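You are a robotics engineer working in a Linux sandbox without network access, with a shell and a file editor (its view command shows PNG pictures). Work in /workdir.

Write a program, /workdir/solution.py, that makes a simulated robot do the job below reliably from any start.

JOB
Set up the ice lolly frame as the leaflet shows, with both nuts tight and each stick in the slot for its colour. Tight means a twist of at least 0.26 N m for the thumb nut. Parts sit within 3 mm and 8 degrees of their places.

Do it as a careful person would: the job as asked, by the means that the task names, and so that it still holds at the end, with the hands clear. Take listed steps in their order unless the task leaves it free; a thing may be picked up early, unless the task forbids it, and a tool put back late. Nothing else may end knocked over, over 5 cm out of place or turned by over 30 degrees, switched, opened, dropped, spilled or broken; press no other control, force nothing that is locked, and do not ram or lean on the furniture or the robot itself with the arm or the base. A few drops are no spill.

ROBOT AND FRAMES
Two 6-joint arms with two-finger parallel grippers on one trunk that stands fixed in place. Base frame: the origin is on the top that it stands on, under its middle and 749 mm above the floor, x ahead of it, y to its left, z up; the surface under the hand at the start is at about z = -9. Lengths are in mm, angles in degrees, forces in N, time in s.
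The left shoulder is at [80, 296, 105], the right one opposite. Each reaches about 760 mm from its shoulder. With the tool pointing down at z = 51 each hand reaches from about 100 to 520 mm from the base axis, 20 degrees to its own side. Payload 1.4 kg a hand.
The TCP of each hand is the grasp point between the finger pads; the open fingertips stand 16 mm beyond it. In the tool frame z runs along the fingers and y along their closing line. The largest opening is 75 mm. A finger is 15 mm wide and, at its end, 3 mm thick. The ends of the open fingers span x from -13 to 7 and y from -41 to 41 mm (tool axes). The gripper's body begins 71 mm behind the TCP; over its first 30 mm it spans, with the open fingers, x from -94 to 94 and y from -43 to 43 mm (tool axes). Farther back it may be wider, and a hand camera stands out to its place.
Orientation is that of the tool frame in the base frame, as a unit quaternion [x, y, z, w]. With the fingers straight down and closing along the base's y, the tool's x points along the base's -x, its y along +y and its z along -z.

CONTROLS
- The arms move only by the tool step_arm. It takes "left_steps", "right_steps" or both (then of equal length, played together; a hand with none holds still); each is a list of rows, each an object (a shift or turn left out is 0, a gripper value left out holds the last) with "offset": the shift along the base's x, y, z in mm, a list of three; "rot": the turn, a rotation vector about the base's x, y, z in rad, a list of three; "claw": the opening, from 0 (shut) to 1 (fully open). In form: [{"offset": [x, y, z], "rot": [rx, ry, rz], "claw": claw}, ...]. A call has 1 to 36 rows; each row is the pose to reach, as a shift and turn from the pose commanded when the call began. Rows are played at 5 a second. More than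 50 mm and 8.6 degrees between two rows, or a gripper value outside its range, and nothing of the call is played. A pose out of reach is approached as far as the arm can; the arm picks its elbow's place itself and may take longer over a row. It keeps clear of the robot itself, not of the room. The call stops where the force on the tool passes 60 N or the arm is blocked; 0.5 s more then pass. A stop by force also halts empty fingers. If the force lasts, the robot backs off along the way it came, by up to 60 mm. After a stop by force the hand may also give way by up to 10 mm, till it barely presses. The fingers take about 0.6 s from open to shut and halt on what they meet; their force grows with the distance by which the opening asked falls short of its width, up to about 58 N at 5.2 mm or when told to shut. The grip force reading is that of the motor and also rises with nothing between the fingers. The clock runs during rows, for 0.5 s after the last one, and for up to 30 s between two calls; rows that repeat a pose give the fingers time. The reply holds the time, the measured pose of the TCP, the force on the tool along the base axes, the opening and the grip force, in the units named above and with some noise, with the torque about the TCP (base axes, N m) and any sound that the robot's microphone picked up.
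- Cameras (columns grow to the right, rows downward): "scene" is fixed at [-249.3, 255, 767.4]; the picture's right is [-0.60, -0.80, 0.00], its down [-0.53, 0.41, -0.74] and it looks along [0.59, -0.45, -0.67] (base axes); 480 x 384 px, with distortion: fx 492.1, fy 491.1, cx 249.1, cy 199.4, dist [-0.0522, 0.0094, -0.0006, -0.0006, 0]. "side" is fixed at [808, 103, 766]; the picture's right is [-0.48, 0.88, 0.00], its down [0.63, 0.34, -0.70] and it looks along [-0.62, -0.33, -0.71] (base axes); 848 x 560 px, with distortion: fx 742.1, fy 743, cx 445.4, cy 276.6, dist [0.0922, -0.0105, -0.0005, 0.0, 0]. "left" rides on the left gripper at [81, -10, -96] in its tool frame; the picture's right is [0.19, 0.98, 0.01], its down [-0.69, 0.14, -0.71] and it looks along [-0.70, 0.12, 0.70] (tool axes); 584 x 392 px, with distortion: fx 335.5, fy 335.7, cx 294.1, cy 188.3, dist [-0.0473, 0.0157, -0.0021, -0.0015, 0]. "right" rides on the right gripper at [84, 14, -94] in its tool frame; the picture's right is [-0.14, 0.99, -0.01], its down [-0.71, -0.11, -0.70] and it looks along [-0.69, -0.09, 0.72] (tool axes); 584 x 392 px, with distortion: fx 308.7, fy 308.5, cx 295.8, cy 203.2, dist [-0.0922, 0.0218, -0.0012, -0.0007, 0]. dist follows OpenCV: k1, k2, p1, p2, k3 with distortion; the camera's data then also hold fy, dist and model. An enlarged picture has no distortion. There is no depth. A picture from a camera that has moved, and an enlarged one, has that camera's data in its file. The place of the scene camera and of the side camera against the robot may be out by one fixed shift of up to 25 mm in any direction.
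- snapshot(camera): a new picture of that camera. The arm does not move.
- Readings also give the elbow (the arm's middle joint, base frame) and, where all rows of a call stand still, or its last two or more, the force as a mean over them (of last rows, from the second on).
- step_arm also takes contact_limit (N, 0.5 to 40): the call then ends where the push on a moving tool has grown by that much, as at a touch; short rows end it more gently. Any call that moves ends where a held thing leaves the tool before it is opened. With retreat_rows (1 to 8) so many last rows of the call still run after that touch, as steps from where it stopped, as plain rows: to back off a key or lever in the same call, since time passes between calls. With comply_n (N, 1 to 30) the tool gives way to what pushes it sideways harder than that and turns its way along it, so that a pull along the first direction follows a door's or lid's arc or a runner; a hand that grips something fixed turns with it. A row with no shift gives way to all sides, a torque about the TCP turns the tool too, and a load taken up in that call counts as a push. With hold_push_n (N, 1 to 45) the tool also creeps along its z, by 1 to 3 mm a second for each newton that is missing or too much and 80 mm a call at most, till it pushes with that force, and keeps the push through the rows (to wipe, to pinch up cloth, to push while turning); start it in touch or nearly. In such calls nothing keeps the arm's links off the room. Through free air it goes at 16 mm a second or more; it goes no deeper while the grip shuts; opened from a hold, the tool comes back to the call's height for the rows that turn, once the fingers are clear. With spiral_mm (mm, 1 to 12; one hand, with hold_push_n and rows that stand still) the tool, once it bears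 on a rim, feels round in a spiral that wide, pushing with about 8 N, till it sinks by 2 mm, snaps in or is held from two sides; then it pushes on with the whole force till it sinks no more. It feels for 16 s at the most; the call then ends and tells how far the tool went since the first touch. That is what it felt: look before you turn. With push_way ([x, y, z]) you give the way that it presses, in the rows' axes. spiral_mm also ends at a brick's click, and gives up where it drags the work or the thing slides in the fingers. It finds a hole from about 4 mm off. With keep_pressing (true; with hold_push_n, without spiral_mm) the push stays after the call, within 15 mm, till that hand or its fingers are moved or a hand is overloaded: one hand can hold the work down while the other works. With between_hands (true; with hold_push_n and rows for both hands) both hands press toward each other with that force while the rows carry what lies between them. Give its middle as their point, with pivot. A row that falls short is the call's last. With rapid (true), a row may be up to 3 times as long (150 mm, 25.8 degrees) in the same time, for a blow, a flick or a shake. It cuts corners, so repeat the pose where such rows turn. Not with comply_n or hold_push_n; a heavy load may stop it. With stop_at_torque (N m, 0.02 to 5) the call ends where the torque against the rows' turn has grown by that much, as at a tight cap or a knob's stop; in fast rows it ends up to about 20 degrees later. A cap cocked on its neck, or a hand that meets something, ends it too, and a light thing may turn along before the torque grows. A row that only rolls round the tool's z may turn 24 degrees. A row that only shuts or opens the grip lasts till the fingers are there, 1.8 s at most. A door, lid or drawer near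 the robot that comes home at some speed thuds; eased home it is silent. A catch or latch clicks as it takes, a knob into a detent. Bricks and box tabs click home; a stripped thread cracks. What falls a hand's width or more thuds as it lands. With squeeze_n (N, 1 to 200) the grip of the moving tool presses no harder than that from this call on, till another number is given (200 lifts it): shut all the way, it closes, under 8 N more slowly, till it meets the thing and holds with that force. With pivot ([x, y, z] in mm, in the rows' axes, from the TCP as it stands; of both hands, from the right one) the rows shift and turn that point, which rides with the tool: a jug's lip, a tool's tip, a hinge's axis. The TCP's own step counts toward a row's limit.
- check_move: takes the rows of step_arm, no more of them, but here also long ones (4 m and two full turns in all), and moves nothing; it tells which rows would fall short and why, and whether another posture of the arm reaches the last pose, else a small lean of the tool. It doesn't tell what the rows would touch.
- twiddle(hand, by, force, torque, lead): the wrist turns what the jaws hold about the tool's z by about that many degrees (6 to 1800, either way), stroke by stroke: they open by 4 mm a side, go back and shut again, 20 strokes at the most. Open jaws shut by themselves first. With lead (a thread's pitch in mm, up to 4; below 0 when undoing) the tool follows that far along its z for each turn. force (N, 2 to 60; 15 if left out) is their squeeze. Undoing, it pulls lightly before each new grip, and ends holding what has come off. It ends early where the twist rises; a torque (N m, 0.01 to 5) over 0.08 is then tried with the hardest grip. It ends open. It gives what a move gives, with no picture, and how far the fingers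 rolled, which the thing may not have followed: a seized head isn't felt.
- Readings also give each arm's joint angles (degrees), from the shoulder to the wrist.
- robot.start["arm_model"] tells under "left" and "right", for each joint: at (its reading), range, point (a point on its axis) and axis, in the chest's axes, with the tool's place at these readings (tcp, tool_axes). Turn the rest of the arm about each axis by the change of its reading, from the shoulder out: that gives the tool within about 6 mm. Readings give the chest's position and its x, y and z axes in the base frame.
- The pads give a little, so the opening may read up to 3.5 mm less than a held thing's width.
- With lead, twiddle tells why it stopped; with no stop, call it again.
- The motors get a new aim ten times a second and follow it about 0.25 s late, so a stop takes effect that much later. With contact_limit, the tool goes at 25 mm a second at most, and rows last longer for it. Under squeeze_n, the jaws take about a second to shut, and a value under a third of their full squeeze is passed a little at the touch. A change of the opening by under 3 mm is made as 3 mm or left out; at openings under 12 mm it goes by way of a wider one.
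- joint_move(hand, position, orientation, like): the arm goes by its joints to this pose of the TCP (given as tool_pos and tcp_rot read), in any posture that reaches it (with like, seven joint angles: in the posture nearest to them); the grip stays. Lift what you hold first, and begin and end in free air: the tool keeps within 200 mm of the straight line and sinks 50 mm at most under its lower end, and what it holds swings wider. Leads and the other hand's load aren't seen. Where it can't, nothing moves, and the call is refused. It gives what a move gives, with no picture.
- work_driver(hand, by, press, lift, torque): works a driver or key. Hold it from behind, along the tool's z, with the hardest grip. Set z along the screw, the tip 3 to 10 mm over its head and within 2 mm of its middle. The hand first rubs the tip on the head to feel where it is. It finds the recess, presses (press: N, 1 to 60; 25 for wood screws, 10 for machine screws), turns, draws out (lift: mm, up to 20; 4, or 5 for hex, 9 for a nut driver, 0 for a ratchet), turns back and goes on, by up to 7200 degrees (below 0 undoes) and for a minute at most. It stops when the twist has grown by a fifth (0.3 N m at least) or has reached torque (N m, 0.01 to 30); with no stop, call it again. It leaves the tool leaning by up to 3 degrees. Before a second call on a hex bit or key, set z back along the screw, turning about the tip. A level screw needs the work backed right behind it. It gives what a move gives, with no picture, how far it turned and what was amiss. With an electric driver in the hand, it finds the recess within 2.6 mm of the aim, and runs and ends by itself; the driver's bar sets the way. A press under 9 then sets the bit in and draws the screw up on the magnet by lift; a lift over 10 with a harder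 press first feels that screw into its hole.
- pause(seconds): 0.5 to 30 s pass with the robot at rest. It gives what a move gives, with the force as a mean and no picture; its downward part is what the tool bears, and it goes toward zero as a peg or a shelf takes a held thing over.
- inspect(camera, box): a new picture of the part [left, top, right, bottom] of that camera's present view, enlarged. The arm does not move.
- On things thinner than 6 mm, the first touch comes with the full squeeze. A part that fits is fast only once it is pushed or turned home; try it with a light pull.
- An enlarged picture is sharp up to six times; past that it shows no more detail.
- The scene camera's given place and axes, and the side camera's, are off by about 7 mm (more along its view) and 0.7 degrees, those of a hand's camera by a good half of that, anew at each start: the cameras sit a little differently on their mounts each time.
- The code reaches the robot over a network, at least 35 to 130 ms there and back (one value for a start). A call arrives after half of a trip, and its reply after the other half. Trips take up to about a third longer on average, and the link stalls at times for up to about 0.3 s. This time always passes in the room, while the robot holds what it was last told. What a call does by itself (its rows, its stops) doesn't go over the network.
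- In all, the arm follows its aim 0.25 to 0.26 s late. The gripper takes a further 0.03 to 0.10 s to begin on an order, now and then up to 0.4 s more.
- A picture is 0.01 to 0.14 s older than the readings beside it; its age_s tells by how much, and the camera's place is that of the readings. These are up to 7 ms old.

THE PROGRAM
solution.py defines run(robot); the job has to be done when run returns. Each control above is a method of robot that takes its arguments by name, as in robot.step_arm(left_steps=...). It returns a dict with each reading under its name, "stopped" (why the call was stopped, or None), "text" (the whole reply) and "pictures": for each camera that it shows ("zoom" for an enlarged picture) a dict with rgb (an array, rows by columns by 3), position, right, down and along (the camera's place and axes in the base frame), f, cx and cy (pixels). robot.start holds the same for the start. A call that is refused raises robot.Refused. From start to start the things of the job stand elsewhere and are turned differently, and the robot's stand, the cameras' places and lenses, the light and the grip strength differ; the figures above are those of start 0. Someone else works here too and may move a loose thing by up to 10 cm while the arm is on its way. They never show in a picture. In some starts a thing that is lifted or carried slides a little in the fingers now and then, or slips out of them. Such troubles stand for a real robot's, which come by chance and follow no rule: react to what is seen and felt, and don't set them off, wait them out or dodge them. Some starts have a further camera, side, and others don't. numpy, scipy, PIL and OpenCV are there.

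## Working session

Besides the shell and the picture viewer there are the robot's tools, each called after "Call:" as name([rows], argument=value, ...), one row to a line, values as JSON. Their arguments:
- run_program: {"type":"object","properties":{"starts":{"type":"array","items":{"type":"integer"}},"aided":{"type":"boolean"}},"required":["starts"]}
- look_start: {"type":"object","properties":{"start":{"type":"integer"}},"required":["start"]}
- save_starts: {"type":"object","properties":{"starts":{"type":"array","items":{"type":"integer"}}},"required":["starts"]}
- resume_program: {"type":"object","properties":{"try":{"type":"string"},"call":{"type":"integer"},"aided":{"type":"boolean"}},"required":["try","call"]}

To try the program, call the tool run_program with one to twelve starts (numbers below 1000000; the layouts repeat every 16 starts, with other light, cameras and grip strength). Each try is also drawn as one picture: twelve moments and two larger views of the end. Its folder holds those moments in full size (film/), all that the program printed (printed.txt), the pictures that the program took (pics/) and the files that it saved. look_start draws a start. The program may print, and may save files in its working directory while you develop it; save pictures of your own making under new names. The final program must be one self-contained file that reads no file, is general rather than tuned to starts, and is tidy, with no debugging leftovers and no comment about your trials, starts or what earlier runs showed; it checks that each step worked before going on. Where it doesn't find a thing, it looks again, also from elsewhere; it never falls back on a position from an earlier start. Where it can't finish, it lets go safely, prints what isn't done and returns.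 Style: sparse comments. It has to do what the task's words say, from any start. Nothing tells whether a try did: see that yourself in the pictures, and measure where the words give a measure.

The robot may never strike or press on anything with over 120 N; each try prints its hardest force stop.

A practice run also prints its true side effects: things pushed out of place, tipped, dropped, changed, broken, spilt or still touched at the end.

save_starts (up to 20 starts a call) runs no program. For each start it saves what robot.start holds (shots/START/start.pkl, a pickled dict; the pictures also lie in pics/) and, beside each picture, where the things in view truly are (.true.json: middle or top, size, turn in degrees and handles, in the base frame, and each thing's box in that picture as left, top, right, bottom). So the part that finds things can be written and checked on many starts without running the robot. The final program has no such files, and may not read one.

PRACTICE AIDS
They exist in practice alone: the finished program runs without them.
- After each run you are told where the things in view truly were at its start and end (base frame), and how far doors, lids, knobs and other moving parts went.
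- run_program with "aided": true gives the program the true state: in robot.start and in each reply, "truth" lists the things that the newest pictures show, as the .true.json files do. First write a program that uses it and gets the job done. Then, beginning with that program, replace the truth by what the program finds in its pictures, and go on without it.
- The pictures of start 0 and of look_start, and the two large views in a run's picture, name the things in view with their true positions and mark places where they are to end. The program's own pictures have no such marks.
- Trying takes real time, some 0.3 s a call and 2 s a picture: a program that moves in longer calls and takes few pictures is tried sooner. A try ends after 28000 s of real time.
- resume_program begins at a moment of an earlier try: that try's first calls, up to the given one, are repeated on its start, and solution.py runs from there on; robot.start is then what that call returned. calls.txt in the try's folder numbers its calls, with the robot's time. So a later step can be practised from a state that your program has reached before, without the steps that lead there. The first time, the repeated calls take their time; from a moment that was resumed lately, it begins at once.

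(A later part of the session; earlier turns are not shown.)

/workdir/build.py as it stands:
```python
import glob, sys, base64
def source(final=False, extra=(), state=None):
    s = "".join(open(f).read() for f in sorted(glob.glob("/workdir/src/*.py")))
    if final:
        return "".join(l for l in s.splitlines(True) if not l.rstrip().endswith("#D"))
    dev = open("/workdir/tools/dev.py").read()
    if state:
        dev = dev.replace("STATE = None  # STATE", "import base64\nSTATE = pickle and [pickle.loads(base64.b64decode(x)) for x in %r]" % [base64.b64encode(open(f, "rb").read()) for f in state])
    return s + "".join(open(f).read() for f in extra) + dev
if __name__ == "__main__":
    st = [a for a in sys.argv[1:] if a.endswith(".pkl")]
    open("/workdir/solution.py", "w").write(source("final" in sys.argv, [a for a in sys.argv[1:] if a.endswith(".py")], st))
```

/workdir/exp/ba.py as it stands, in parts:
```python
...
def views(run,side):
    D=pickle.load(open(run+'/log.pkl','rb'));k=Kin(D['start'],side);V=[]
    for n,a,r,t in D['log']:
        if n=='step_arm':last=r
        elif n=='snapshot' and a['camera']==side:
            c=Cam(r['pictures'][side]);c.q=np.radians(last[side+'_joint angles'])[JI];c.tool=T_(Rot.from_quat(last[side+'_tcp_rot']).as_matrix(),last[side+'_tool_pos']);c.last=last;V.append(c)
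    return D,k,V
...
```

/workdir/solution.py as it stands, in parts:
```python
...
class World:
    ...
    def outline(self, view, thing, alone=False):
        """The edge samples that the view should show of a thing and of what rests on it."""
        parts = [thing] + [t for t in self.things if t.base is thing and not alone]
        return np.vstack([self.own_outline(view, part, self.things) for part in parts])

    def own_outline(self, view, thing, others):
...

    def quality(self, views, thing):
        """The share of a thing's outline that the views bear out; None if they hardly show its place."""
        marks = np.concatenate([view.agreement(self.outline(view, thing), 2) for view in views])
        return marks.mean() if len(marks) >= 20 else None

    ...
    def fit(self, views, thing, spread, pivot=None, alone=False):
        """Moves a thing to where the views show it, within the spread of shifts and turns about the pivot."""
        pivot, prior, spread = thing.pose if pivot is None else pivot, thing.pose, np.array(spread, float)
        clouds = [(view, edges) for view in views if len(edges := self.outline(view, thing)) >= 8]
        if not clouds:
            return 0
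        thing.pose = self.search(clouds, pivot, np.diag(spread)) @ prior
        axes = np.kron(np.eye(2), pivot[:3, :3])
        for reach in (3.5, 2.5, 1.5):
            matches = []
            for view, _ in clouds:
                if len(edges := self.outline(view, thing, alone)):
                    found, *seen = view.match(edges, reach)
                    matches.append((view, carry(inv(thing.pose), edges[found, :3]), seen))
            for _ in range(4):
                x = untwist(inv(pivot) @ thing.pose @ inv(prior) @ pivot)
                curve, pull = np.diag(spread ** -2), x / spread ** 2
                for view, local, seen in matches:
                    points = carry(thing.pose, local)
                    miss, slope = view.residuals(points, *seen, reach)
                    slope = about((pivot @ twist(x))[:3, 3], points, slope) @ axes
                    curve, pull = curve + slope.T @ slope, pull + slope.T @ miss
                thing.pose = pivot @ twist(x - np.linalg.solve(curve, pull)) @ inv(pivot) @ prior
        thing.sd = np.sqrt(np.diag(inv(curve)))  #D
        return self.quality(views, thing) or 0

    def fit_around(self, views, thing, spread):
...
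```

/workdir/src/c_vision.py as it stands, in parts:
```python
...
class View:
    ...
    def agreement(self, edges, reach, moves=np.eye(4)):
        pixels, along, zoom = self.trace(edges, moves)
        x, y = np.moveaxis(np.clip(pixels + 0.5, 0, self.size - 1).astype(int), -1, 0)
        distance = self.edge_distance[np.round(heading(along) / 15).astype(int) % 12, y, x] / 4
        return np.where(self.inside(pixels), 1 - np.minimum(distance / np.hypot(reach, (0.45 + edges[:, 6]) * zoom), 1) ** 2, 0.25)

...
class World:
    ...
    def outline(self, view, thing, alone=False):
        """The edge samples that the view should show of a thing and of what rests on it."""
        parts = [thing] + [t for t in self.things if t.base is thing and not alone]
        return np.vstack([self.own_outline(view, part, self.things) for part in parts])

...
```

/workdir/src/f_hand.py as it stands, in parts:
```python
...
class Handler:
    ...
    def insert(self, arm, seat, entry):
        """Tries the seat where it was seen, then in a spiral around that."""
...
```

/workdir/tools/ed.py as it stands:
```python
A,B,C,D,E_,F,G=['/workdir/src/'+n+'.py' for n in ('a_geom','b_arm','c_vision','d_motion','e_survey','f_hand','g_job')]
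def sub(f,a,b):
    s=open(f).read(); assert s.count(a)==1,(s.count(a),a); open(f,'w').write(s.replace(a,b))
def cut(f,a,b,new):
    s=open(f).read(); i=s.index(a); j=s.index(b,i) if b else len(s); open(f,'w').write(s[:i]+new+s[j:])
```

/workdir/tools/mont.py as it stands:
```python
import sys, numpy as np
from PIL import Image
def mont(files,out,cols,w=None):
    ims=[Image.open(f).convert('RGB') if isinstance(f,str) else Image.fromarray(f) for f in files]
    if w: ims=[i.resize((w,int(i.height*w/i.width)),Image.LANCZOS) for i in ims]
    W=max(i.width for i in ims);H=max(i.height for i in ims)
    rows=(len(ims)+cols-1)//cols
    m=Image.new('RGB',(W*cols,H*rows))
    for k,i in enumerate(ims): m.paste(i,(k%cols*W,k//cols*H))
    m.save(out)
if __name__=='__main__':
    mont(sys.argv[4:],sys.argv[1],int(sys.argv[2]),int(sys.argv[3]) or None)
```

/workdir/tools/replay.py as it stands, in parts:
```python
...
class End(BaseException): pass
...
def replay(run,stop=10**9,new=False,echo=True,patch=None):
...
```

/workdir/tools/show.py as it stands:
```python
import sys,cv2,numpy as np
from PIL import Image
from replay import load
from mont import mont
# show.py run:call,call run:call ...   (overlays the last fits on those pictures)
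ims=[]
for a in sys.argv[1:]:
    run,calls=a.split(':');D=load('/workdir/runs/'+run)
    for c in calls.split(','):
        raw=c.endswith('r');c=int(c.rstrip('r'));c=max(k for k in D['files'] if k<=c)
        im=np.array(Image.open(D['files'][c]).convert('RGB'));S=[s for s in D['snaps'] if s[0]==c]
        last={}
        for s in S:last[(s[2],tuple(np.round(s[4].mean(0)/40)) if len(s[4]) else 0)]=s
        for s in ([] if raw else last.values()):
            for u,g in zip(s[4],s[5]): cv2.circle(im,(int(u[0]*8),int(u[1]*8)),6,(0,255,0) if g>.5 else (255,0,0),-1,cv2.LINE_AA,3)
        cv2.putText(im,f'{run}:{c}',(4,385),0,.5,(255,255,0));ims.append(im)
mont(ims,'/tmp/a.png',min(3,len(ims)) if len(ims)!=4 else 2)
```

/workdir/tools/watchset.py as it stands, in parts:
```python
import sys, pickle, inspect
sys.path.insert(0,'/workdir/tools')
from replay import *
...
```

Call:
run_program(starts=[319,57,139,323,136,353,310,330], aided=true)

```text
start 319: the program ran to its end; ended at 1442 s after 971 calls; force stops 0; side effects: none; picture: runs/056_start319/film.png
truly, at the start (base frame, mm): mould stand middle [321.0, 146.0, 54.0], turned -97.0 degrees; mould rack middle [201.0, 157.0, -2.0], turned -99.0 degrees; slotted cover middle [425.0, 136.0, -2.0], turned -97.0 degrees; lolly mould middle [230.0, 366.0, 34.0], turned -80.0 degrees; green stick middle [269.0, -65.0, 52.0], turned -96.0 degrees; lolly mould middle [189.0, 463.0, 34.0], turned -101.0 degrees; yellow stick middle [342.0, -73.0, 52.0], turned -96.0 degrees; lolly mould middle [291.0, 357.0, 34.0], turned -95.0 degrees; red stick middle [197.0, -57.0, 52.0], turned -96.0 degrees; lolly mould middle [322.0, 458.0, 34.0], turned -92.0 degrees; red stick middle [233.0,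 -61.0, 52.0], turned -96.0 degrees; lolly mould middle [430.0, 346.0, 34.0], turned -110.0 degrees; yellow stick middle [378.0, -77.0, 52.0], turned -96.0 degrees; lolly mould middle [367.0, 384.0, 34.0], turned -97.0 degrees; green stick middle [306.0, -69.0, 52.0], turned -96.0 degrees; thumb nut middle [148.0, -116.0, 1.0], turned -101.0 degrees
truly, at the end (base frame, mm): mould stand middle [317.0, 150.0, 54.0], turned -95.0 degrees; mould rack middle [317.0, 151.0, 66.0], turned -96.0 degrees; slotted cover middle [316.0, 150.0, 95.0], turned -95.0 degrees; lolly mould middle [310.0, 84.0, 49.0], turned -110.0 degrees; green stick middle [327.0, 261.0, 88.0], turned -96.0 degrees; lolly mould middle [324.0, 219.0, 49.0], turned -115.0 degrees; yellow stick middle [322.0, 216.0, 88.0], turned -96.0 degrees; lolly mould middle [306.0, 39.0, 49.0], turned -106.0 degrees; red stick middle [318.0, 172.0, 88.0], turned -96.0 degrees; lolly mould middle [319.0, 174.0, 49.0], turned -114.0 degrees; red stick middle [314.0, 128.0, 88.0], turned -96.0 degrees; lolly mould middle [328.0, 262.0, 49.0], turned -122.0 degrees; yellow stick middle [310.0, 83.0, 88.0], turned -95.0 degrees; lolly mould middle [314.0, 128.0, 49.0], turned -103.0 degrees; green stick middle [305.0, 39.0, 88.0], turned -96.0 degrees; thumb nut middle [303.0, -3.0, 109.0], turned -73.0 degrees
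The frame is set up.

start 57: the program ran to its end; ended at 1312 s after 955 calls; force stops 0; side effects: none; picture: runs/056_start57/film.png
truly, at the start (base frame, mm): mould stand middle [335.0, -181.0, 48.0], turned -81.0 degrees; mould rack middle [244.0, -174.0, -2.0], turned -79.0 degrees; slotted cover middle [420.0, -159.0, -2.0], turned -82.0 degrees; lolly mould middle [204.0, 14.0, 30.0], turned -87.0 degrees; red stick middle [240.0, -389.0, 47.0], turned -90.0 degrees; lolly mould middle [111.0, -45.0, 30.0], turned -94.0 degrees; green stick middle [305.0, -389.0, 47.0], turned -90.0 degrees; lolly mould middle [292.0, 19.0, 30.0], turned -73.0 degrees; yellow stick middle [369.0, -390.0, 47.0], turned -90.0 degrees; lolly mould middle [246.0, 113.0, 30.0], turned -73.0 degrees; yellow stick middle [402.0, -390.0, 47.0], turned -90.0 degrees; lolly mould middle [414.0, 51.0, 30.0], turned -110.0 degrees; green stick middle [337.0, -389.0, 47.0], turned -90.0 degrees; lolly mould middle [311.0, 110.0, 30.0], turned -77.0 degrees; red stick middle [272.0, -389.0, 47.0], turned -90.0 degrees; thumb nut middle [160.0, -398.0, 1.0], turned -51.0 degrees
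truly, at the end (base frame, mm): mould stand middle [335.0, -181.0, 48.0], turned -81.0 degrees; mould rack middle [334.0, -182.0, 59.0], turned -81.0 degrees; slotted cover middle [334.0, -181.0, 85.0], turned -81.0 degrees; lolly mould middle [343.0, -241.0, 44.0], turned -87.0 degrees; red stick middle [319.0, -82.0, 78.0], turned -81.0 degrees; lolly mould middle [349.0, -281.0, 44.0], turned -93.0 degrees; green stick middle [326.0, -121.0, 78.0], turned -82.0 degrees; lolly mould middle [337.0, -201.0, 44.0], turned -68.0 degrees; yellow stick middle [337.0, -201.0, 78.0], turned -81.0 degrees; lolly mould middle [331.0, -162.0, 44.0], turned -73.0 degrees; yellow stick middle [331.0, -161.0, 78.0], turned -81.0 degrees; lolly mould middle [319.0, -82.0, 44.0], turned -104.0 degrees; green stick middle [343.0, -240.0, 78.0], turned -81.0 degrees; lolly mould middle [325.0, -123.0, 44.0], turned -62.0 degrees; red stick middle [349.0, -280.0, 78.0], turned -81.0 degrees; thumb nut middle [315.0, -46.0, 97.0], turned -89.0 degrees
The frame is set up.

start 139: the program ran to its end; ended at 1334 s after 961 calls; force stops 0; side effects: none; picture: runs/056_start139/film.png
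truly, at the start (base frame, mm): mould stand middle [329.0, -212.0, 44.0], turned -92.0 degrees; mould rack middle [188.0, -213.0, -5.0], turned -106.0 degrees; slotted cover middle [422.0, -223.0, -5.0], turned -92.0 degrees; lolly mould middle [82.0, -135.0, 26.0], turned -84.0 degrees; red stick middle [70.0, -438.0, 43.0], turned -93.0 degrees; lolly mould middle [163.0, 21.0, 26.0], turned -108.0 degrees; green stick middle [136.0, -442.0, 43.0], turned -93.0 degrees; lolly mould middle [267.0, -24.0, 26.0], turned -114.0 degrees; yellow stick middle [197.0, -446.0, 43.0], turned -93.0 degrees; lolly mould middle [296.0, 61.0, 26.0], turned -89.0 degrees; yellow stick middle [229.0, -447.0, 43.0], turned -93.0 degrees; lolly mould middle [351.0, -20.0, 26.0], turned -100.0 degrees; green stick middle [165.0, -444.0, 43.0], turned -93.0 degrees; lolly mould middle [415.0, -32.0, 26.0], turned -78.0 degrees; red stick middle [102.0, -440.0, 43.0], turned -93.0 degrees; thumb nut middle [165.0, -515.0, -2.0], turned -129.0 degrees
truly, at the end (base frame, mm): mould stand middle [329.0, -212.0, 44.0], turned -92.0 degrees; mould rack middle [328.0, -213.0, 55.0], turned -92.0 degrees; slotted cover middle [329.0, -212.0, 80.0], turned -92.0 degrees; lolly mould middle [325.0, -311.0, 39.0], turned -86.0 degrees; red stick middle [325.0, -310.0, 73.0], turned -92.0 degrees; lolly mould middle [326.0, -272.0, 39.0], turned -102.0 degrees; green stick middle [326.0, -271.0, 73.0], turned -92.0 degrees; lolly mould middle [327.0, -233.0, 39.0], turned -111.0 degrees; yellow stick middle [327.0, -232.0, 73.0], turned -92.0 degrees; lolly mould middle [330.0, -154.0, 39.0], turned -86.0 degrees; yellow stick middle [329.0, -193.0, 73.0], turned -91.0 degrees; lolly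 mould middle [329.0, -193.0, 39.0], turned -107.0 degrees; green stick middle [330.0, -153.0, 73.0], turned -92.0 degrees; lolly mould middle [332.0, -116.0, 39.0], turned -76.0 degrees; red stick middle [331.0, -114.0, 73.0], turned -92.0 degrees; thumb nut middle [334.0, -79.0, 92.0], turned -169.0 degrees
The frame is set up.

start 323: the program ran to its end; ended at 1346 s after 917 calls; force stops 0; side effects: none; picture: runs/056_start323/film.png
truly, at the start (base frame, mm): mould stand middle [353.0, 108.0, 48.0], turned -106.0 degrees; mould rack middle [227.0, 152.0, -2.0], turned -110.0 degrees; slotted cover middle [446.0, 101.0, -2.0], turned -102.0 degrees; lolly mould middle [246.0, 366.0, 30.0], turned -114.0 degrees; red stick middle [194.0, -61.0, 46.0], turned -104.0 degrees; lolly mould middle [163.0, 368.0, 30.0], turned -127.0 degrees; green stick middle [257.0, -77.0, 46.0], turned -104.0 degrees; lolly mould middle [499.0, 304.0, 30.0], turned -112.0 degrees; yellow stick middle [320.0, -92.0, 46.0], turned -104.0 degrees; lolly mould middle [353.0, 335.0, 30.0], turned -74.0 degrees; yellow stick middle [351.0, -100.0, 46.0], turned -104.0 degrees; lolly mould middle [425.0, 300.0, 30.0], turned -117.0 degrees; green stick middle [288.0, -85.0, 46.0], turned -104.0 degrees; lolly mould middle [414.0, 388.0, 30.0], turned -83.0 degrees; red stick middle [226.0, -69.0, 46.0], turned -104.0 degrees; thumb nut middle [94.0, -75.0, 1.0], turned -116.0 degrees
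truly, at the end (base frame, mm): mould stand middle [351.0, 109.0, 48.0], turned -106.0 degrees; mould rack middle [350.0, 109.0, 59.0], turned -106.0 degrees; slotted cover middle [350.0, 109.0, 84.0], turned -106.0 degrees; lolly mould middle [324.0, 13.0, 43.0], turned -150.0 degrees; red stick middle [377.0, 205.0, 78.0], turned -106.0 degrees; lolly mould middle [366.0, 166.0, 43.0], turned -160.0 degrees; green stick middle [366.0, 166.0, 78.0], turned -106.0 degrees; lolly mould middle [377.0, 205.0, 43.0], turned -110.0 degrees; yellow stick middle [355.0, 128.0, 78.0], turned -105.0 degrees; lolly mould middle [334.0, 51.0, 43.0], turned -92.0 degrees; yellow stick middle [345.0, 90.0, 78.0], turned -105.0 degrees; lolly mould middle [345.0, 90.0, 43.0], turned -135.0 degrees; green stick middle [333.0, 52.0, 78.0], turned -106.0 degrees; lolly mould middle [355.0, 128.0, 43.0], turned -111.0 degrees; red stick middle [323.0, 13.0, 78.0], turned -106.0 degrees; thumb nut middle [388.0, 240.0, 97.0], turned -155.0 degrees
The frame is set up.

start 136: the program ran to its end; ended at 1334 s after 870 calls; force stops 0; side effects: none; picture: runs/056_start136/film.png
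truly, at the start (base frame, mm): mould stand middle [318.0, -206.0, 49.0], turned -89.0 degrees; mould rack middle [205.0, -213.0, -4.0], turned -82.0 degrees; slotted cover middle [438.0, -159.0, -4.0], turned -85.0 degrees; lolly mould middle [202.0, -14.0, 30.0], turned -92.0 degrees; red stick middle [282.0, -431.0, 48.0], turned -81.0 degrees; lolly mould middle [103.0, -10.0, 30.0], turned -84.0 degrees; green stick middle [350.0, -420.0, 48.0], turned -81.0 degrees; lolly mould middle [272.0, 4.0, 30.0], turned -83.0 degrees; yellow stick middle [419.0, -410.0, 48.0], turned -81.0 degrees; lolly mould middle [206.0, 63.0, 30.0], turned -94.0 degrees; yellow stick middle [453.0, -405.0, 48.0], turned -81.0 degrees; lolly mould middle [348.0, -6.0, 30.0], turned -87.0 degrees; green stick middle [385.0, -415.0, 48.0], turned -81.0 degrees; lolly mould middle [291.0, 84.0, 30.0], turned -72.0 degrees; red stick middle [316.0, -426.0, 48.0], turned -81.0 degrees; thumb nut middle [244.0, -513.0, -1.0], turned -95.0 degrees
truly, at the end (base frame, mm): mould stand middle [314.0, -208.0, 49.0], turned -93.0 degrees; mould rack middle [314.0, -207.0, 61.0], turned -93.0 degrees; slotted cover middle [314.0, -207.0, 89.0], turned -93.0 degrees; lolly mould middle [309.0, -314.0, 44.0], turned -97.0 degrees; red stick middle [318.0, -101.0, 82.0], turned -92.0 degrees; lolly mould middle [311.0, -272.0, 44.0], turned -77.0 degrees; green stick middle [316.0, -144.0, 82.0], turned -93.0 degrees; lolly mould middle [314.0, -186.0, 44.0], turned -90.0 degrees; yellow stick middle [312.0, -229.0, 82.0], turned -92.0 degrees; lolly mould middle [313.0, -229.0, 44.0], turned -99.0 degrees; yellow stick middle [314.0, -186.0, 82.0], turned -93.0 degrees; lolly mould middle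 [316.0, -143.0, 44.0], turned -92.0 degrees; green stick middle [310.0, -272.0, 82.0], turned -93.0 degrees; lolly mould middle [318.0, -101.0, 44.0], turned -79.0 degrees; red stick middle [308.0, -314.0, 82.0], turned -93.0 degrees; thumb nut middle [321.0, -62.0, 102.0], turned 57.0 degrees
The frame is set up.

start 353: the program ran to its end; ended at 1270 s after 836 calls; force stops 0; side effects: none; picture: runs/056_start353/film.png
truly, at the start (base frame, mm): mould stand middle [336.0, -172.0, 51.0], turned -87.0 degrees; mould rack middle [199.0, -177.0, 0.0], turned -99.0 degrees; slotted cover middle [438.0, -169.0, 0.0], turned -88.0 degrees; lolly mould middle [181.0, 10.0, 33.0], turned -83.0 degrees; red stick middle [253.0, -411.0, 50.0], turned -85.0 degrees; lolly mould middle [100.0, 53.0, 33.0], turned -74.0 degrees; green stick middle [319.0, -406.0, 50.0], turned -85.0 degrees; lolly mould middle [264.0, 21.0, 33.0], turned -97.0 degrees; yellow stick middle [384.0, -400.0, 50.0], turned -85.0 degrees; lolly mould middle [180.0, 79.0, 33.0], turned -94.0 degrees; yellow stick middle [417.0, -398.0, 50.0], turned -85.0 degrees; lolly mould middle [341.0, 31.0, 33.0], turned -77.0 degrees; green stick middle [351.0, -403.0, 50.0], turned -85.0 degrees; lolly mould middle [423.0, 36.0, 33.0], turned -58.0 degrees; red stick middle [286.0, -409.0, 50.0], turned -85.0 degrees; thumb nut middle [108.0, -467.0, 3.0], turned -92.0 degrees
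truly, at the end (base frame, mm): mould stand middle [337.0, -167.0, 51.0], turned -87.0 degrees; mould rack middle [336.0, -167.0, 62.0], turned -87.0 degrees; slotted cover middle [336.0, -168.0, 88.0], turned -87.0 degrees; lolly mould middle [341.0, -269.0, 46.0], turned -83.0 degrees; red stick middle [331.0, -66.0, 81.0], turned -87.0 degrees; lolly mould middle [334.0, -147.0, 46.0], turned -91.0 degrees; green stick middle [333.0, -107.0, 81.0], turned -87.0 degrees; lolly mould middle [339.0, -228.0, 46.0], turned -89.0 degrees; yellow stick middle [337.0, -188.0, 81.0], turned -88.0 degrees; lolly mould middle [337.0, -187.0, 46.0], turned -91.0 degrees; yellow stick middle [335.0, -148.0, 81.0], turned -86.0 degrees; lolly mould middle [333.0, -107.0, 46.0], turned -79.0 degrees; green stick middle [339.0, -229.0, 81.0], turned -87.0 degrees; lolly mould middle [330.0, -66.0, 46.0], turned -51.0 degrees; red stick middle [341.0, -269.0, 81.0], turned -86.0 degrees; thumb nut middle [330.0, -29.0, 101.0], turned 119.0 degrees
The frame is set up.

start 310: the program ran to its end; ended at 1227 s after 752 calls; force stops 0; side effects: none; picture: runs/056_start310/film.png
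truly, at the start (base frame, mm): mould stand middle [315.0, -207.0, 53.0], turned -87.0 degrees; mould rack middle [209.0, -203.0, -1.0], turned -94.0 degrees; slotted cover middle [401.0, -211.0, -1.0], turned -91.0 degrees; lolly mould middle [120.0, -33.0, 33.0], turned -109.0 degrees; yellow stick middle [317.0, -425.0, 51.0], turned -93.0 degrees; lolly mould middle [113.0, 37.0, 33.0], turned -120.0 degrees; green stick middle [248.0, -421.0, 51.0], turned -93.0 degrees; lolly mould middle [251.0, -1.0, 33.0], turned -112.0 degrees; red stick middle [178.0, -418.0, 51.0], turned -93.0 degrees; lolly mould middle [234.0, 68.0, 33.0], turned -103.0 degrees; red stick middle [213.0, -420.0, 51.0], turned -93.0 degrees; lolly mould middle [400.0, 26.0, 33.0], turned -101.0 degrees; green stick middle [282.0, -423.0, 51.0], turned -93.0 degrees; lolly mould middle [318.0, 102.0, 33.0], turned -115.0 degrees; yellow stick middle [352.0, -427.0, 51.0], turned -93.0 degrees; thumb nut middle [116.0, -485.0, 2.0], turned -80.0 degrees
truly, at the end (base frame, mm): mould stand middle [314.0, -207.0, 53.0], turned -88.0 degrees; mould rack middle [314.0, -207.0, 65.0], turned -88.0 degrees; slotted cover middle [314.0, -206.0, 92.0], turned -87.0 degrees; lolly mould middle [318.0, -314.0, 48.0], turned -112.0 degrees; yellow stick middle [318.0, -313.0, 85.0], turned -88.0 degrees; lolly mould middle [315.0, -229.0, 48.0], turned -130.0 degrees; green stick middle [310.0, -141.0, 85.0], turned -88.0 degrees; lolly mould middle [316.0, -271.0, 48.0], turned -126.0 degrees; red stick middle [314.0, -227.0, 85.0], turned -88.0 degrees; lolly mould middle [313.0, -186.0, 48.0], turned -109.0 degrees; red stick middle [312.0, -184.0, 85.0], turned -88.0 degrees; lolly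 mould middle [309.0, -101.0, 48.0], turned -108.0 degrees; green stick middle [316.0, -270.0, 85.0], turned -88.0 degrees; lolly mould middle [312.0, -143.0, 48.0], turned -118.0 degrees; yellow stick middle [309.0, -99.0, 85.0], turned -88.0 degrees; thumb nut middle [308.0, -61.0, 105.0], turned -111.0 degrees
The frame is set up.

start 330: the program ran to its end; ended at 1329 s after 861 calls; force stops 0; side effects: none; picture: runs/056_start330/film.png
truly, at the start (base frame, mm): mould stand middle [331.0, -194.0, 57.0], turned -87.0 degrees; mould rack middle [229.0, -206.0, 3.0], turned -81.0 degrees; slotted cover middle [428.0, -185.0, 3.0], turned -85.0 degrees; lolly mould middle [217.0, 3.0, 37.0], turned -85.0 degrees; green stick middle [308.0, -417.0, 56.0], turned -89.0 degrees; lolly mould middle [130.0, 39.0, 37.0], turned -87.0 degrees; yellow stick middle [378.0, -416.0, 56.0], turned -89.0 degrees; lolly mould middle [285.0, 22.0, 37.0], turned -83.0 degrees; red stick middle [237.0, -419.0, 56.0], turned -89.0 degrees; lolly mould middle [401.0, 129.0, 37.0], turned -105.0 degrees; red stick middle [272.0, -418.0, 56.0], turned -89.0 degrees; lolly mould middle [412.0, 25.0, 37.0], turned -90.0 degrees; yellow stick middle [413.0, -415.0, 56.0], turned -89.0 degrees; lolly mould middle [246.0, 121.0, 37.0], turned -83.0 degrees; green stick middle [343.0, -416.0, 56.0], turned -89.0 degrees; thumb nut middle [239.0, -509.0, 6.0], turned -82.0 degrees
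truly, at the end (base frame, mm): mould stand middle [330.0, -195.0, 57.0], turned -87.0 degrees; mould rack middle [329.0, -194.0, 69.0], turned -87.0 degrees; slotted cover middle [329.0, -195.0, 97.0], turned -87.0 degrees; lolly mould middle [333.0, -303.0, 52.0], turned -88.0 degrees; green stick middle [324.0, -86.0, 90.0], turned -87.0 degrees; lolly mould middle [332.0, -259.0, 52.0], turned -99.0 degrees; yellow stick middle [332.0, -259.0, 90.0], turned -88.0 degrees; lolly mould middle [330.0, -215.0, 52.0], turned -72.0 degrees; red stick middle [330.0, -216.0, 90.0], turned -87.0 degrees; lolly mould middle [323.0, -86.0, 52.0], turned -106.0 degrees; red stick middle [328.0, -173.0, 90.0], turned -87.0 degrees; lolly mould middle [326.0, -130.0, 52.0], turned -93.0 degrees; yellow stick middle [326.0, -130.0, 90.0], turned -87.0 degrees; lolly mould middle [327.0, -172.0, 52.0], turned -86.0 degrees; green stick middle [334.0, -303.0, 90.0], turned -87.0 degrees; thumb nut middle [323.0, -47.0, 110.0], turned 106.0 degrees
The frame is set up.
```

```bash
cd /workdir && export OMP_NUM_THREADS=1; for r in runs/056_*; do echo == $r; grep TROUBLE $r/notes.txt | cut -c1-120; grep reached $r/notes.txt | awk '{printf "%s:%s/%s ", $1,$3,$4}'; echo; grep " seated" $r/notes.txt | tail -6 | awk '{printf "%s ", $3}'; echo; done
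```

```text
== runs/056_start136
60 TROUBLE Lost the rack is not where it should be
572:0.21/None 650:0.63/None 672:0.58/None 
0.87 0.86 0.87 0.94 0.93 0.92 
== runs/056_start139
447:0.20/None 517:0.15/None 599:0.35/pads 670:0.41/pads 702:0.30/pads 755:0.46/pads 
0.97 0.95 0.93 0.94 0.96 0.88 
== runs/056_start310
438:0.24/None 537:0.68/None 559:0.73/None 
0.94 0.89 0.93 0.90 0.95 0.93 
== runs/056_start319
79 TROUBLE Lost the rack is not where it should be
240 TROUBLE Lost the stand is not where it should be
257 TROUBLE Lost the stand is not where it should be
534:0.21/None 595:0.12/None 659:0.31/pads 688:0.54/None 744:0.57/None 
0.83 0.90 0.84 0.82 0.62 0.89 
== runs/056_start323
502:0.24/None 609:0.54/None 647:0.34/pads 696:0.53/None 
0.76 0.93 0.95 0.92 0.93 0.88 
== runs/056_start330
518:0.23/None 581:0.16/None 645:0.53/None 666:0.58/None 
0.95 0.87 0.87 0.93 0.94 0.94 
== runs/056_start353
87 TROUBLE Lost the rack is not where it should be
483:0.20/None 559:0.15/None 594:0.56/None 641:0.54/None 
0.84 0.88 0.94 0.93 0.89 0.93 
== runs/056_start57
53 TROUBLE Lost the rack is not where it should be
482:0.21/None 581:0.27/pads 680:0.44/pads 715:0.20/pads 754:0.53/None 
0.93 0.92 0.90 0.96 0.88 0.97 
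```

```bash
cd /workdir && export OMP_NUM_THREADS=1 && awk '$1>=76 && $1<=280' runs/056_start319/notes.txt | grep -E "stand |TROUBLE|measured|seated|STEP|attempt [1-9]" | grep -v TRUE | cut -c1-170; python3 tools/show.py 056_start319:240,257
```

```text
79    seated 0.91 [ 0.26 -5.17 -0.22  0.16  0.07 -0.26]
79 TROUBLE Lost the rack is not where it should be
92    measured 0.66 [ 5.56  1.7   0.   -0.   -0.   -0.03] [0.05 0.05 0.01 0.01 0.01 0.02]
98    seated 0.92 [-0.97  1.13  0.1   0.04  0.33 -0.11]
98 STEP Step(kind='mould', colour=None, x=np.float64(105.0), z=14, entry=74) [0.48, 0.0, 0.5, 0.0, 0.46, 0.0, 0.48, 0.0, 0.47, 0.0, 0.5, 0.0]
111    stand 0.79 [-1.51  0.15  0.12 -0.    0.    0.  ] [0.11 0.12 0.22 0.02 0.02 0.02]
121    seated 0.94 [-0.06  0.    0.3   0.09  0.21  0.  ]
121 STEP Step(kind='mould', colour=None, x=np.float64(63.0), z=14, entry=74) [0.47, 0.0, 0.46, 0.0, 0.48, 0.0, 0.47, 0.0, 0.5, 0.0]
134    stand 0.91 [ 0.12  0.47  0.66 -0.    0.    0.  ] [0.12 0.08 0.15 0.02 0.02 0.02]
145    seated 0.95 [-0.44  0.5  -0.08  0.15  0.25  0.  ]
145 STEP Step(kind='mould', colour=None, x=np.float64(21.0), z=14, entry=74) [0.46, 0.0, 0.45, 0.0, 0.47, 0.0, 0.45, 0.0]
158    stand 0.80 [-0.7  -0.12  0.37 -0.01 -0.    0.  ] [0.11 0.11 0.15 0.02 0.02 0.02]
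168    seated 0.90 [ 0.39 -0.09  0.19  0.14  0.25 -0.  ]
168 STEP Step(kind='mould', colour=None, x=np.float64(-21.0), z=14, entry=74) [0.47, 0.0, 0.45, 0.0, 0.46, 0.0]
181    stand 0.76 [0.01 0.6  0.04 0.   0.   0.  ] [0.13 0.08 0.14 0.02 0.02 0.02]
191    seated 0.92 [ 0.43  0.02  0.7   0.11  0.23 -0.  ]
191 STEP Step(kind='mould', colour=None, x=np.float64(-63.0), z=14, entry=74) [0.45, 0.0, 0.45, 0.0]
203    stand 0.77 [ 1.35  1.35 -0.63 -0.01 -0.   -0.  ] [0.09 0.13 0.21 0.02 0.02 0.02]
213    seated 0.90 [ 0.37 -0.97  0.97 -0.19  0.09  0.  ]
213 STEP Step(kind='mould', colour=None, x=np.float64(-105.0), z=14, entry=74) [0.44, 0.0]
226    stand 0.73 [ 1.35 -1.77 -1.53  0.   -0.    0.01] [0.08 0.05 0.09 0.02 0.02 0.02]
236    seated 0.88 [-0.18  0.79  1.74  0.02  0.15  0.  ]
236 STEP Step(kind='cover', colour=None, x=0, z=91, entry=114.4) [0.55, 0.0]
240    stand 0.39 [-0.66  0.3  -0.02 -0.   -0.   -0.07] [0.73 0.69 0.36 0.02 0.02 0.26]
240 TROUBLE Lost the stand is not where it should be
253    measured 0.62 [-0.48 -0.87 -0.    0.    0.   -0.04] [0.02 0.03 0.01 0.01 0.01 0.01]
253 STEP Step(kind='cover', colour=None, x=0, z=91, entry=114.4) [0.54, 0.0]
257    stand 0.37 [-0.07  1.26 -0.06 -0.   -0.   -0.08] [0.67 0.74 0.36 0.02 0.02 0.28]
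257 TROUBLE Lost the stand is not where it should be
270    measured 0.65 [ 0.04 -0.52  0.    0.   -0.01 -0.25] [0.02 0.03 0.01 0.01 0.01 0.01]
270 STEP Step(kind='cover', colour=None, x=0, z=91, entry=114.4) [0.54, 0.0]
274    stand 0.66 [ 0.1   0.47 -0.1  -0.   -0.   -0.27] [0.67 0.42 0.36 0.02 0.02 0.16]
```

View /tmp/a.png

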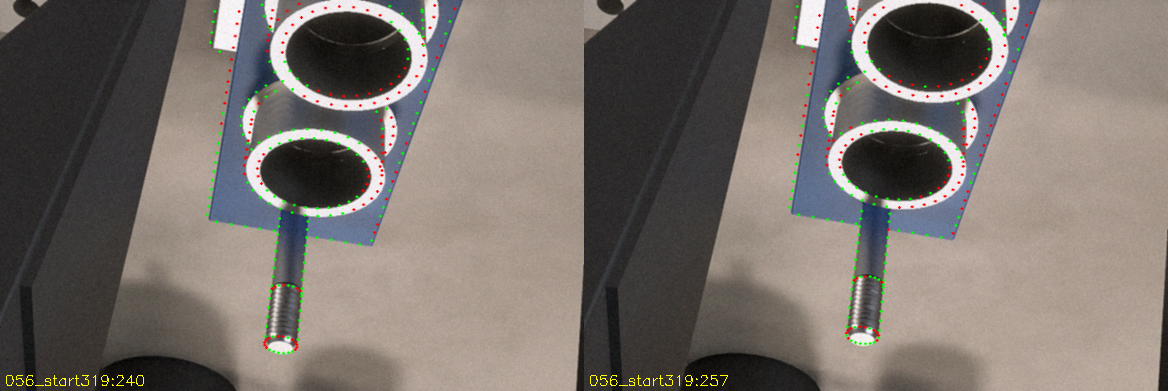

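```bash
cd /workdir && export OMP_NUM_THREADS=1 && grep -n "GLIMPSED =\|SEEN, GL" src/*.py; for r in runs/03[6-9]_* runs/043_* runs/051_* runs/055_* runs/056_*; do grep -A1 "STEP Step(kind='cover'" $r/notes.txt | grep " stand " | awk '{printf "%s\n", $3}'; done | sort -n | tr '\n' ' '; echo; echo all stand sightings lowest; cat runs/03[6-9]_*/notes.txt runs/043_*/notes.txt runs/05[156]_*/notes.txt | awk '$2=="stand"{print $3}' | sort -n | head -30 | tr '\n' ' '; echo; echo measured;  cat runs/03[6-9]_*/notes.txt runs/043_*/notes.txt runs/05[156]_*/notes.txt | awk '$2=="measured"{print $3}' | sort -n | head -20 | tr '\n' ' '; echo; cat runs/043_*/notes.txt runs/05[156]_*/notes.txt | grep TROUBLE | cut -d' ' -f3- | sort | uniq -c
cat > /tmp/q.py <<'EOF'
import sys; sys.path.insert(0,'/workdir/tools')
from replay import *
def patch(G):
    W=G['World']; f0=W.fit
    def fit(self,views,thing,spread,pivot=None,alone=False):
        q=f0(self,views,thing,spread,pivot,alone)
        if alone:
            m=[v.agreement(self.outline(v,thing,True),2) for v in views]; print(views[-1].call,'all',round(q,2),'alone',np.concatenate(m).mean().round(2),[(len(x),x.mean().round(2)) for x in m])
        return q
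    W.fit=fit
replay('runs/056_start319',280,echo=False,patch=patch)
EOF
python3 /tmp/q.py; python3 tools/show.py 056_start319:238,255,272,274
```

```text
src/a_geom.py:27:SEEN, GLIMPSED = 0.62, 0.47
0.37 0.39 0.43 0.47 0.48 0.49 0.49 0.51 0.51 0.51 0.52 0.53 0.53 0.54 0.55 0.56 0.56 0.56 0.56 0.56 0.57 0.58 0.58 0.59 0.59 0.59 0.59 0.60 0.61 0.61 0.62 0.62 0.62 0.62 0.63 0.63 0.64 0.64 0.65 0.65 0.66 0.66 0.66 0.67 0.68 0.68 0.69 0.69 0.69 0.70 0.70 0.71 0.71 0.71 0.72 0.72 0.72 0.73 0.74 0.76 0.77 0.77 0.78 0.79 0.81 0.81 
all stand sightings lowest
0 0 0 0 0 0 0 0 0 0 0 0 0 0 0 0.37 0.39 0.43 0.47 0.48 0.49 0.49 0.51 0.51 0.51 0.52 0.52 0.53 0.53 0.54 
measured
0.31 0.54 0.55 0.61 0.61 0.62 0.62 0.63 0.63 0.63 0.63 0.64 0.64 0.64 0.64 0.65 0.65 0.65 0.66 0.66 
      1 Lost the cover is not where it should be
      1 Lost the mould is not where it should be
      2 Lost the nut is not where it should be
      8 Lost the rack is not where it should be
      3 Lost the stand is not where it should be
      1 Trouble the nut does not get tight
      1 the leaflet was not found
51 all 0.66 alone 0.66 [(186, np.float64(0.57)), (167, np.float64(0.76))]
240 all 0.39 alone 0.71 [(0, np.float64(nan)), (64, np.float64(0.71))]
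257 all 0.37 alone 0.74 [(0, np.float64(nan)), (64, np.float64(0.74))]
274 all 0.66 alone 0.76 [(6, np.float64(0.91)), (64, np.float64(0.75))]
end/tmp/q.py:8: RuntimeWarning: Mean of empty slice.
  m=[v.agreement(self.outline(v,thing,True),2) for v in views]; print(views[-1].call,'all',round(q,2),'alone',np.concatenate(m).mean().round(2),[(len(x),x.mean().round(2)) for x in m])
numpy/_core/_methods.py:144: RuntimeWarning: invalid value encountered in scalar divide
  ret = ret.dtype.type(ret / rcount)
```

View /tmp/a.png

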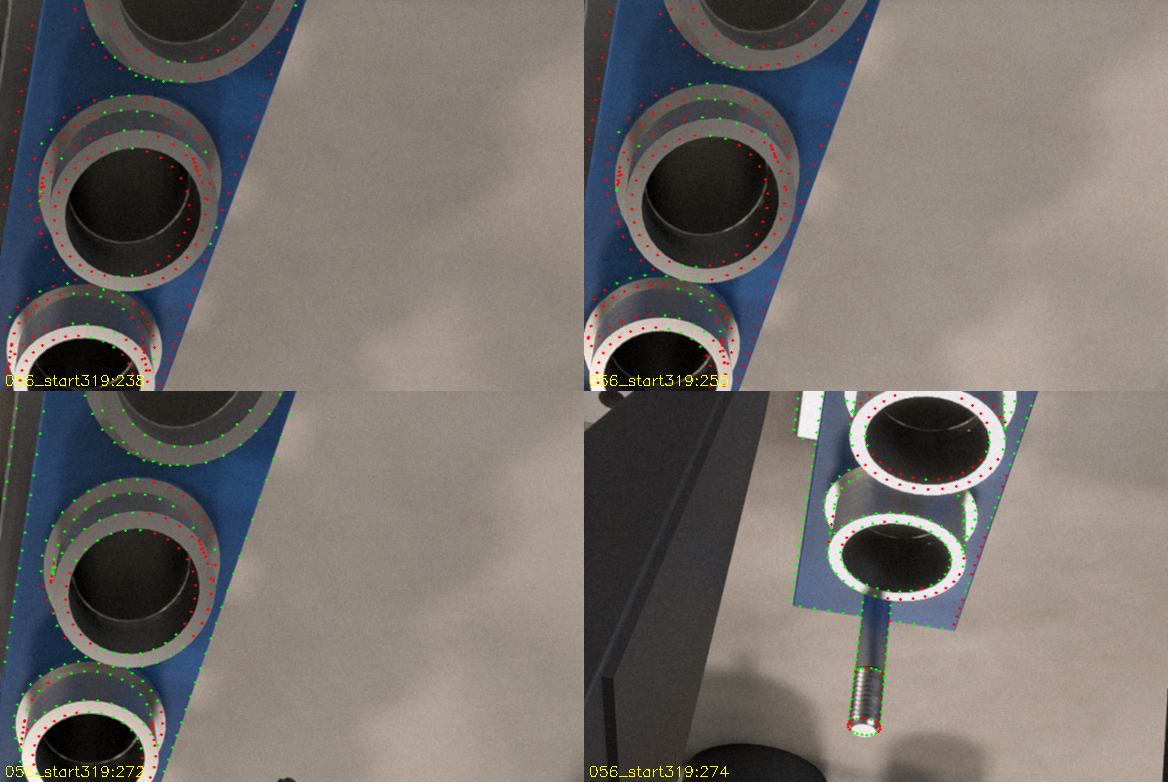

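```bash
cd /workdir && export OMP_NUM_THREADS=1 && for r in runs/043_* runs/051_* runs/055_* runs/056_*; do echo -n "$r "; grep -A1 "STEP Step(kind='cover'" $r/notes.txt | grep " stand " | head -1 | cut -c1-130; done | sort -k4 -n | head -24; cat > /tmp/q.py <<'EOF'
import sys; sys.path.insert(0,'/workdir/tools')
from replay import *
import warnings; warnings.simplefilter('ignore')
def patch(G):
    W=G['World']; f0=W.fit; o0=W.outline
    def o1(self,view,thing,alone=False):
        e=o0(self,view,thing,alone)
        return e if len(e)>=20 or not alone else o0(self,view,thing)
    def fit(self,views,thing,spread,pivot=None,alone=False):
        b=thing.pose; q=f0(self,views,thing,spread,pivot,alone)
        if alone and any(t.base is thing for t in self.things):
            m=[v.agreement(self.outline(v,thing,True),2) for v in views]; p=thing.pose
            thing.pose=b; W.outline=o1; q2=f0(self,views,thing,spread,pivot,alone); m2=np.concatenate([v.agreement(self.outline(v,thing,True),2) for v in views]).mean()
            print(run,views[-1].call,'all',round(q,2),'alone',np.concatenate(m).mean().round(2),[(len(x),float(x.mean().round(2))) for x in m],'new',round(q2,2),round(m2,2),G['untwist'](np.linalg.inv(p)@thing.pose),flush=True)
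            raise End('')
        return q
    W.fit=fit
for run in sys.argv[1:]: replay('runs/'+run,echo=False,patch=patch)
EOF
L=$(for r in runs/043_* runs/051_* runs/055_* runs/056_*; do echo -n "$(basename $r) "; grep -A1 "STEP Step(kind='cover'" $r/notes.txt | grep " stand " | head -1 ; done | sort -k4 -n | head -10 | awk '{print $1}'); A=$(echo "$L" | sed -n '1~2p'); B=$(echo "$L" | sed -n '2~2p'); (python3 /tmp/q.py $A > /tmp/w1.txt 2>&1 & python3 /tmp/q.py $B > /tmp/w2.txt 2>&1; wait); cat /tmp/w1.txt /tmp/w2.txt | grep .
```

```text
runs/056_start319 240    stand 0.39 [-0.66  0.3  -0.02 -0.   -0.   -0.07] [0.73 0.69 0.36 0.02 0.02 0.26]
runs/043_start147 229    stand 0.43 [ 0.05  0.82 -0.38 -0.   -0.    0.11] [0.21 0.05 0.24 0.02 0.02 0.02]
runs/051_start320 222    stand 0.51 [-1.15  0.67 -0.35 -0.    0.   -0.05] [0.18 0.04 0.22 0.02 0.02 0.01]
runs/055_start353 218    stand 0.51 [ 0.41  2.26 -0.02 -0.   -0.    0.25] [0.65 0.26 0.36 0.02 0.02 0.11]
runs/056_start353 247    stand 0.52 [ 0.77  2.84  0.08  0.   -0.   -0.27] [0.64 0.27 0.36 0.02 0.02 0.12]
runs/056_start139 218    stand 0.53 [-0.08  0.46  0.03 -0.01  0.01  0.16] [0.2  0.05 0.23 0.02 0.02 0.02]
runs/043_start144 265    stand 0.55 [-0.33  0.36  0.09 -0.    0.   -0.09] [0.19 0.05 0.22 0.02 0.02 0.02]
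runs/051_start377 231    stand 0.56 [-0.78  1.02 -0.05 -0.    0.   -0.1 ] [0.18 0.06 0.22 0.02 0.02 0.02]
runs/051_start385 221    stand 0.56 [ 0.63  0.84 -0.04 -0.    0.    0.21] [0.63 0.29 0.36 0.02 0.02 0.12]
runs/055_start136 228    stand 0.56 [ 0.37  1.62  0.06  0.   -0.   -0.07] [0.64 0.28 0.36 0.02 0.02 0.12]
runs/056_start330 218    stand 0.58 [-0.63 -0.5  -0.02  0.    0.   -0.36] [0.7  0.2  0.37 0.02 0.02 0.08]
runs/043_start133 227    stand 0.59 [-0.47 -0.81 -0.14  0.    0.    0.02] [0.19 0.08 0.22 0.02 0.02 0.03]
runs/051_start308 216    stand 0.59 [ 2.53  0.42  0.05  0.   -0.    0.05] [0.69 0.29 0.36 0.02 0.02 0.13]
runs/055_start307 225    stand 0.59 [-0.08  0.35 -0.33 -0.    0.    0.08] [0.2  0.04 0.23 0.02 0.02 0.02]
runs/051_start323 218    stand 0.61 [-0.57 -0.16 -0.48 -0.    0.   -0.05] [0.21 0.04 0.25 0.02 0.02 0.02]
runs/056_start310 222    stand 0.62 [-0.52 -0.17 -0.3  -0.   -0.   -0.03] [0.19 0.05 0.22 0.02 0.02 0.02]
runs/056_start57 244    stand 0.62 [-1.43  0.98 -0.08 -0.01  0.01 -0.06] [0.2  0.05 0.22 0.02 0.02 0.01]
runs/043_start138 219    stand 0.63 [ 0.69  0.55  0.09  0.   -0.    0.02] [0.19 0.1  0.22 0.02 0.02 0.03]
runs/043_start139 234    stand 0.63 [-0.79  0.11 -0.25 -0.    0.   -0.05] [0.19 0.04 0.23 0.02 0.02 0.01]
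runs/043_start145 233    stand 0.64 [-0.05  0.54 -0.09 -0.    0.    0.13] [0.68 0.29 0.36 0.02 0.02 0.12]
runs/055_start139 234    stand 0.64 [ 0.54  0.83  0.06  0.01 -0.    0.07] [0.2  0.06 0.23 0.02 0.02 0.02]
runs/051_start202 222    stand 0.65 [ 0.1  -0.08  0.1   0.   -0.    0.01] [0.37 0.16 0.26 0.02 0.02 0.07]
runs/051_start343 223    stand 0.66 [ 0.21  0.34  0.28  0.   -0.   -0.19] [0.16 0.07 0.22 0.02 0.02 0.03]
runs/056_start136 290    stand 0.66 [ 0.57  0.05  0.22  0.   -0.   -0.61] [0.7  0.3  0.37 0.02 0.02 0.12]
056_start319 240 all 0.39 alone 0.71 [(0, nan), (64, 0.71)] new 0.76 0.77 [ 0.58 -1.88  0.56  0.    0.   -0.72]
051_start320 222 all 0.51 alone 0.85 [(123, 0.86), (62, 0.84)] new 0.51 0.84 [ 0.03 -0.01 -0.01  0.   -0.    0.  ]
056_start353 247 all 0.52 alone 0.81 [(27, 0.94), (62, 0.75)] new 0.52 0.81 [-0.01  0.   -0.01 -0.    0.   -0.  ]
043_start144 265 all 0.55 alone 0.84 [(85, 0.87), (63, 0.8)] new 0.55 0.84 [-0.  0.  0. -0. -0.  0.]
051_start385 221 all 0.56 alone 0.79 [(38, 0.94), (61, 0.7)] new 0.56 0.79 [-0. -0. -0.  0. -0.  0.]
043_start147 229 all 0.43 alone 0.7 [(109, 0.73), (61, 0.65)] new 0.49 0.64 [ 0.03 -0.32  0.03  0.   -0.   -0.14]
055_start353 218 all 0.51 alone 0.82 [(34, 0.94), (62, 0.76)] new 0.52 0.83 [ 0.12 -0.    0.01  0.   -0.   -0.01]
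056_start139 218 all 0.53 alone 0.78 [(125, 0.76), (62, 0.81)] new 0.52 0.78 [-0.02  0.01  0.02 -0.    0.    0.  ]
051_start377 231 all 0.56 alone 0.72 [(128, 0.69), (64, 0.77)] new 0.55 0.72 [ 0.2   0.05  0.07 -0.    0.    0.03]
055_start136 228 all 0.56 alone 0.8 [(39, 0.95), (62, 0.72)] new 0.57 0.81 [ 0.02 -0.    0.01  0.   -0.   -0.  ]
```

```bash
cd /workdir && export OMP_NUM_THREADS=1 && python3 - <<'EOF'
import sys; sys.path.insert(0,'tools')
from ed import *
sub(C,'''        """The edge samples that the view should show of a thing and of what rests on it."""
        parts = [thing] + [t for t in self.things if t.base is thing and not alone]
        return np.vstack([self.own_outline(view, part, self.things) for part in parts])
''','''        """The edge samples that the view should show of a thing and, unless it is wanted alone and shows, of what rests on it."""
        own = self.own_outline(view, thing, self.things)
        parts = [t for t in self.things if t.base is thing and not (alone and len(own) >= 20)]
        return np.vstack([own] + [self.own_outline(view, part, self.things) for part in parts])
''')
sub(C,'''    def quality(self, views, thing):''','''    def quality(self, views, thing, alone=False):''')
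sub(C,'''view.agreement(self.outline(view, thing), 2) for view in views])''','''view.agreement(self.outline(view, thing, alone), 2) for view in views])''')
sub(C,'''        return self.quality(views, thing) or 0
''','''        return self.quality(views, thing, alone) or 0
''')
EOF
python3 build.py final && python3 tools/lint.py && cp solution.py /tmp/final_v2.py && cp solution.py exp/final_v2.txt && rm -rf /tmp/src_bak6 && cp -r src /tmp/src_bak6 && grep -n "#" solution.py | grep -v "# -----" ; grep -n "note(\|DEBUG\|truth\|open(" solution.py; sed -n 1,30p solution.py
```

```text
never used []
unknown attrs []
2030 lines; long: []
19:# Nominal sizes of the kit; its common scale is measured.
26:# Shares of a part's outline that a picture has to bear out.
96:# Edge samples are rows of: point, tangent, how far the visible edge may lie from it.
202:# The slack of the page's ruled lines, which are too faint to show in glare.
232:# The ways a part can lie on a level surface, each with the turns in which it looks different.
266:# Cross-sections of a finger: tool z, its far edge in tool x, its thickness.
298:# By how many degrees each joint gives way to 1 N m.
300:# Spread of the arm's errors: joint zeros, sag, play by direction, play by load, camera, base, five links.
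1360:# Torque readings in N m, with the wrist's own friction: of a nut that bears on the cover, and the least of a tight one.
1362:# Width between the pads, turn of the closing line from the part's y, level that the fingertips stay above, squeeze,
1363:# turns that leave the part the same, tilts of the hand about the closing line, play at the mouth of its seat,
1364:# rounds of trying that seat before the part is gripped anew.
1374:# The wall between a plate's long edge and its holes, and by how much the fingers can be open wider than that.
1511:        # A stick's swivel hardly shows unless its tip is in view.
1618:            # One post is in: swing the plate about it until the other hole drops over its post.
1733:            # The torque also dips where the pads slip over a rib, so only a nut that was never stiff counts as free.
1805:# A part, its seat on the stand, and the height at which it enters that seat.
1808:# Torques in N m as read. One nut alone would tip the cover over the outer mould, so both get down before either is tight.
1811:# Merits of a way to take a part, below which it is worth sliding it or laying it down elsewhere first.
1979:            # Pulling on a stick that is wedged in the cover would lift the whole frame.
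1279:            places, weights = places[near & self.in_the_open(places + (-30, 0, 5))], 1.0
1332:    def in_the_open(self, points):
1339:        return self.in_the_open(middle[None])[0] and all(norm(other - middle) > 14 for other in others)
"""Sets up the ice lolly frame: rack, moulds, cover, thumb nuts, then the sticks as the leaflet shows.

Lengths are in mm and angles in degrees. Poses are 4 x 4 matrices in a frame that has the base's x and y
and the table top at z = 0. Each arm is calibrated against the parts with its own hand camera.
"""
from collections import Counter, namedtuple
from contextlib import suppress
from functools import cached_property
from itertools import combinations, product
from operator import itemgetter

import cv2
import numpy as np
from numpy.linalg import inv, norm
from scipy.ndimage import gaussian_filter1d, maximum_filter
from scipy.spatial import ConvexHull
from scipy.spatial.transform import Rotation

# Nominal sizes of the kit; its common scale is measured.
POST_X, POST_TOP, RACK_Z, MOULD_Z, COVER_Z, COVER_TOP, STICK_Z = 143, 114.4, 64, 14, 91, 101, 39
NUT_Z, PITCH = 107.6, 1.25
PLACES = 42 * (np.arange(6) - 2.5)
HUES = {"red": 2, "yellow": 46, "green": 138, "blue": 222}
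COLOURS = ("red", "yellow", "green")
PLATES, SMALL = ("rack", "cover"), ("mould", "nut", "stick")
# Shares of a part's outline that a picture has to bear out.
SEEN, GLIMPSED = 0.62, 0.47
first = itemgetter(0)
```

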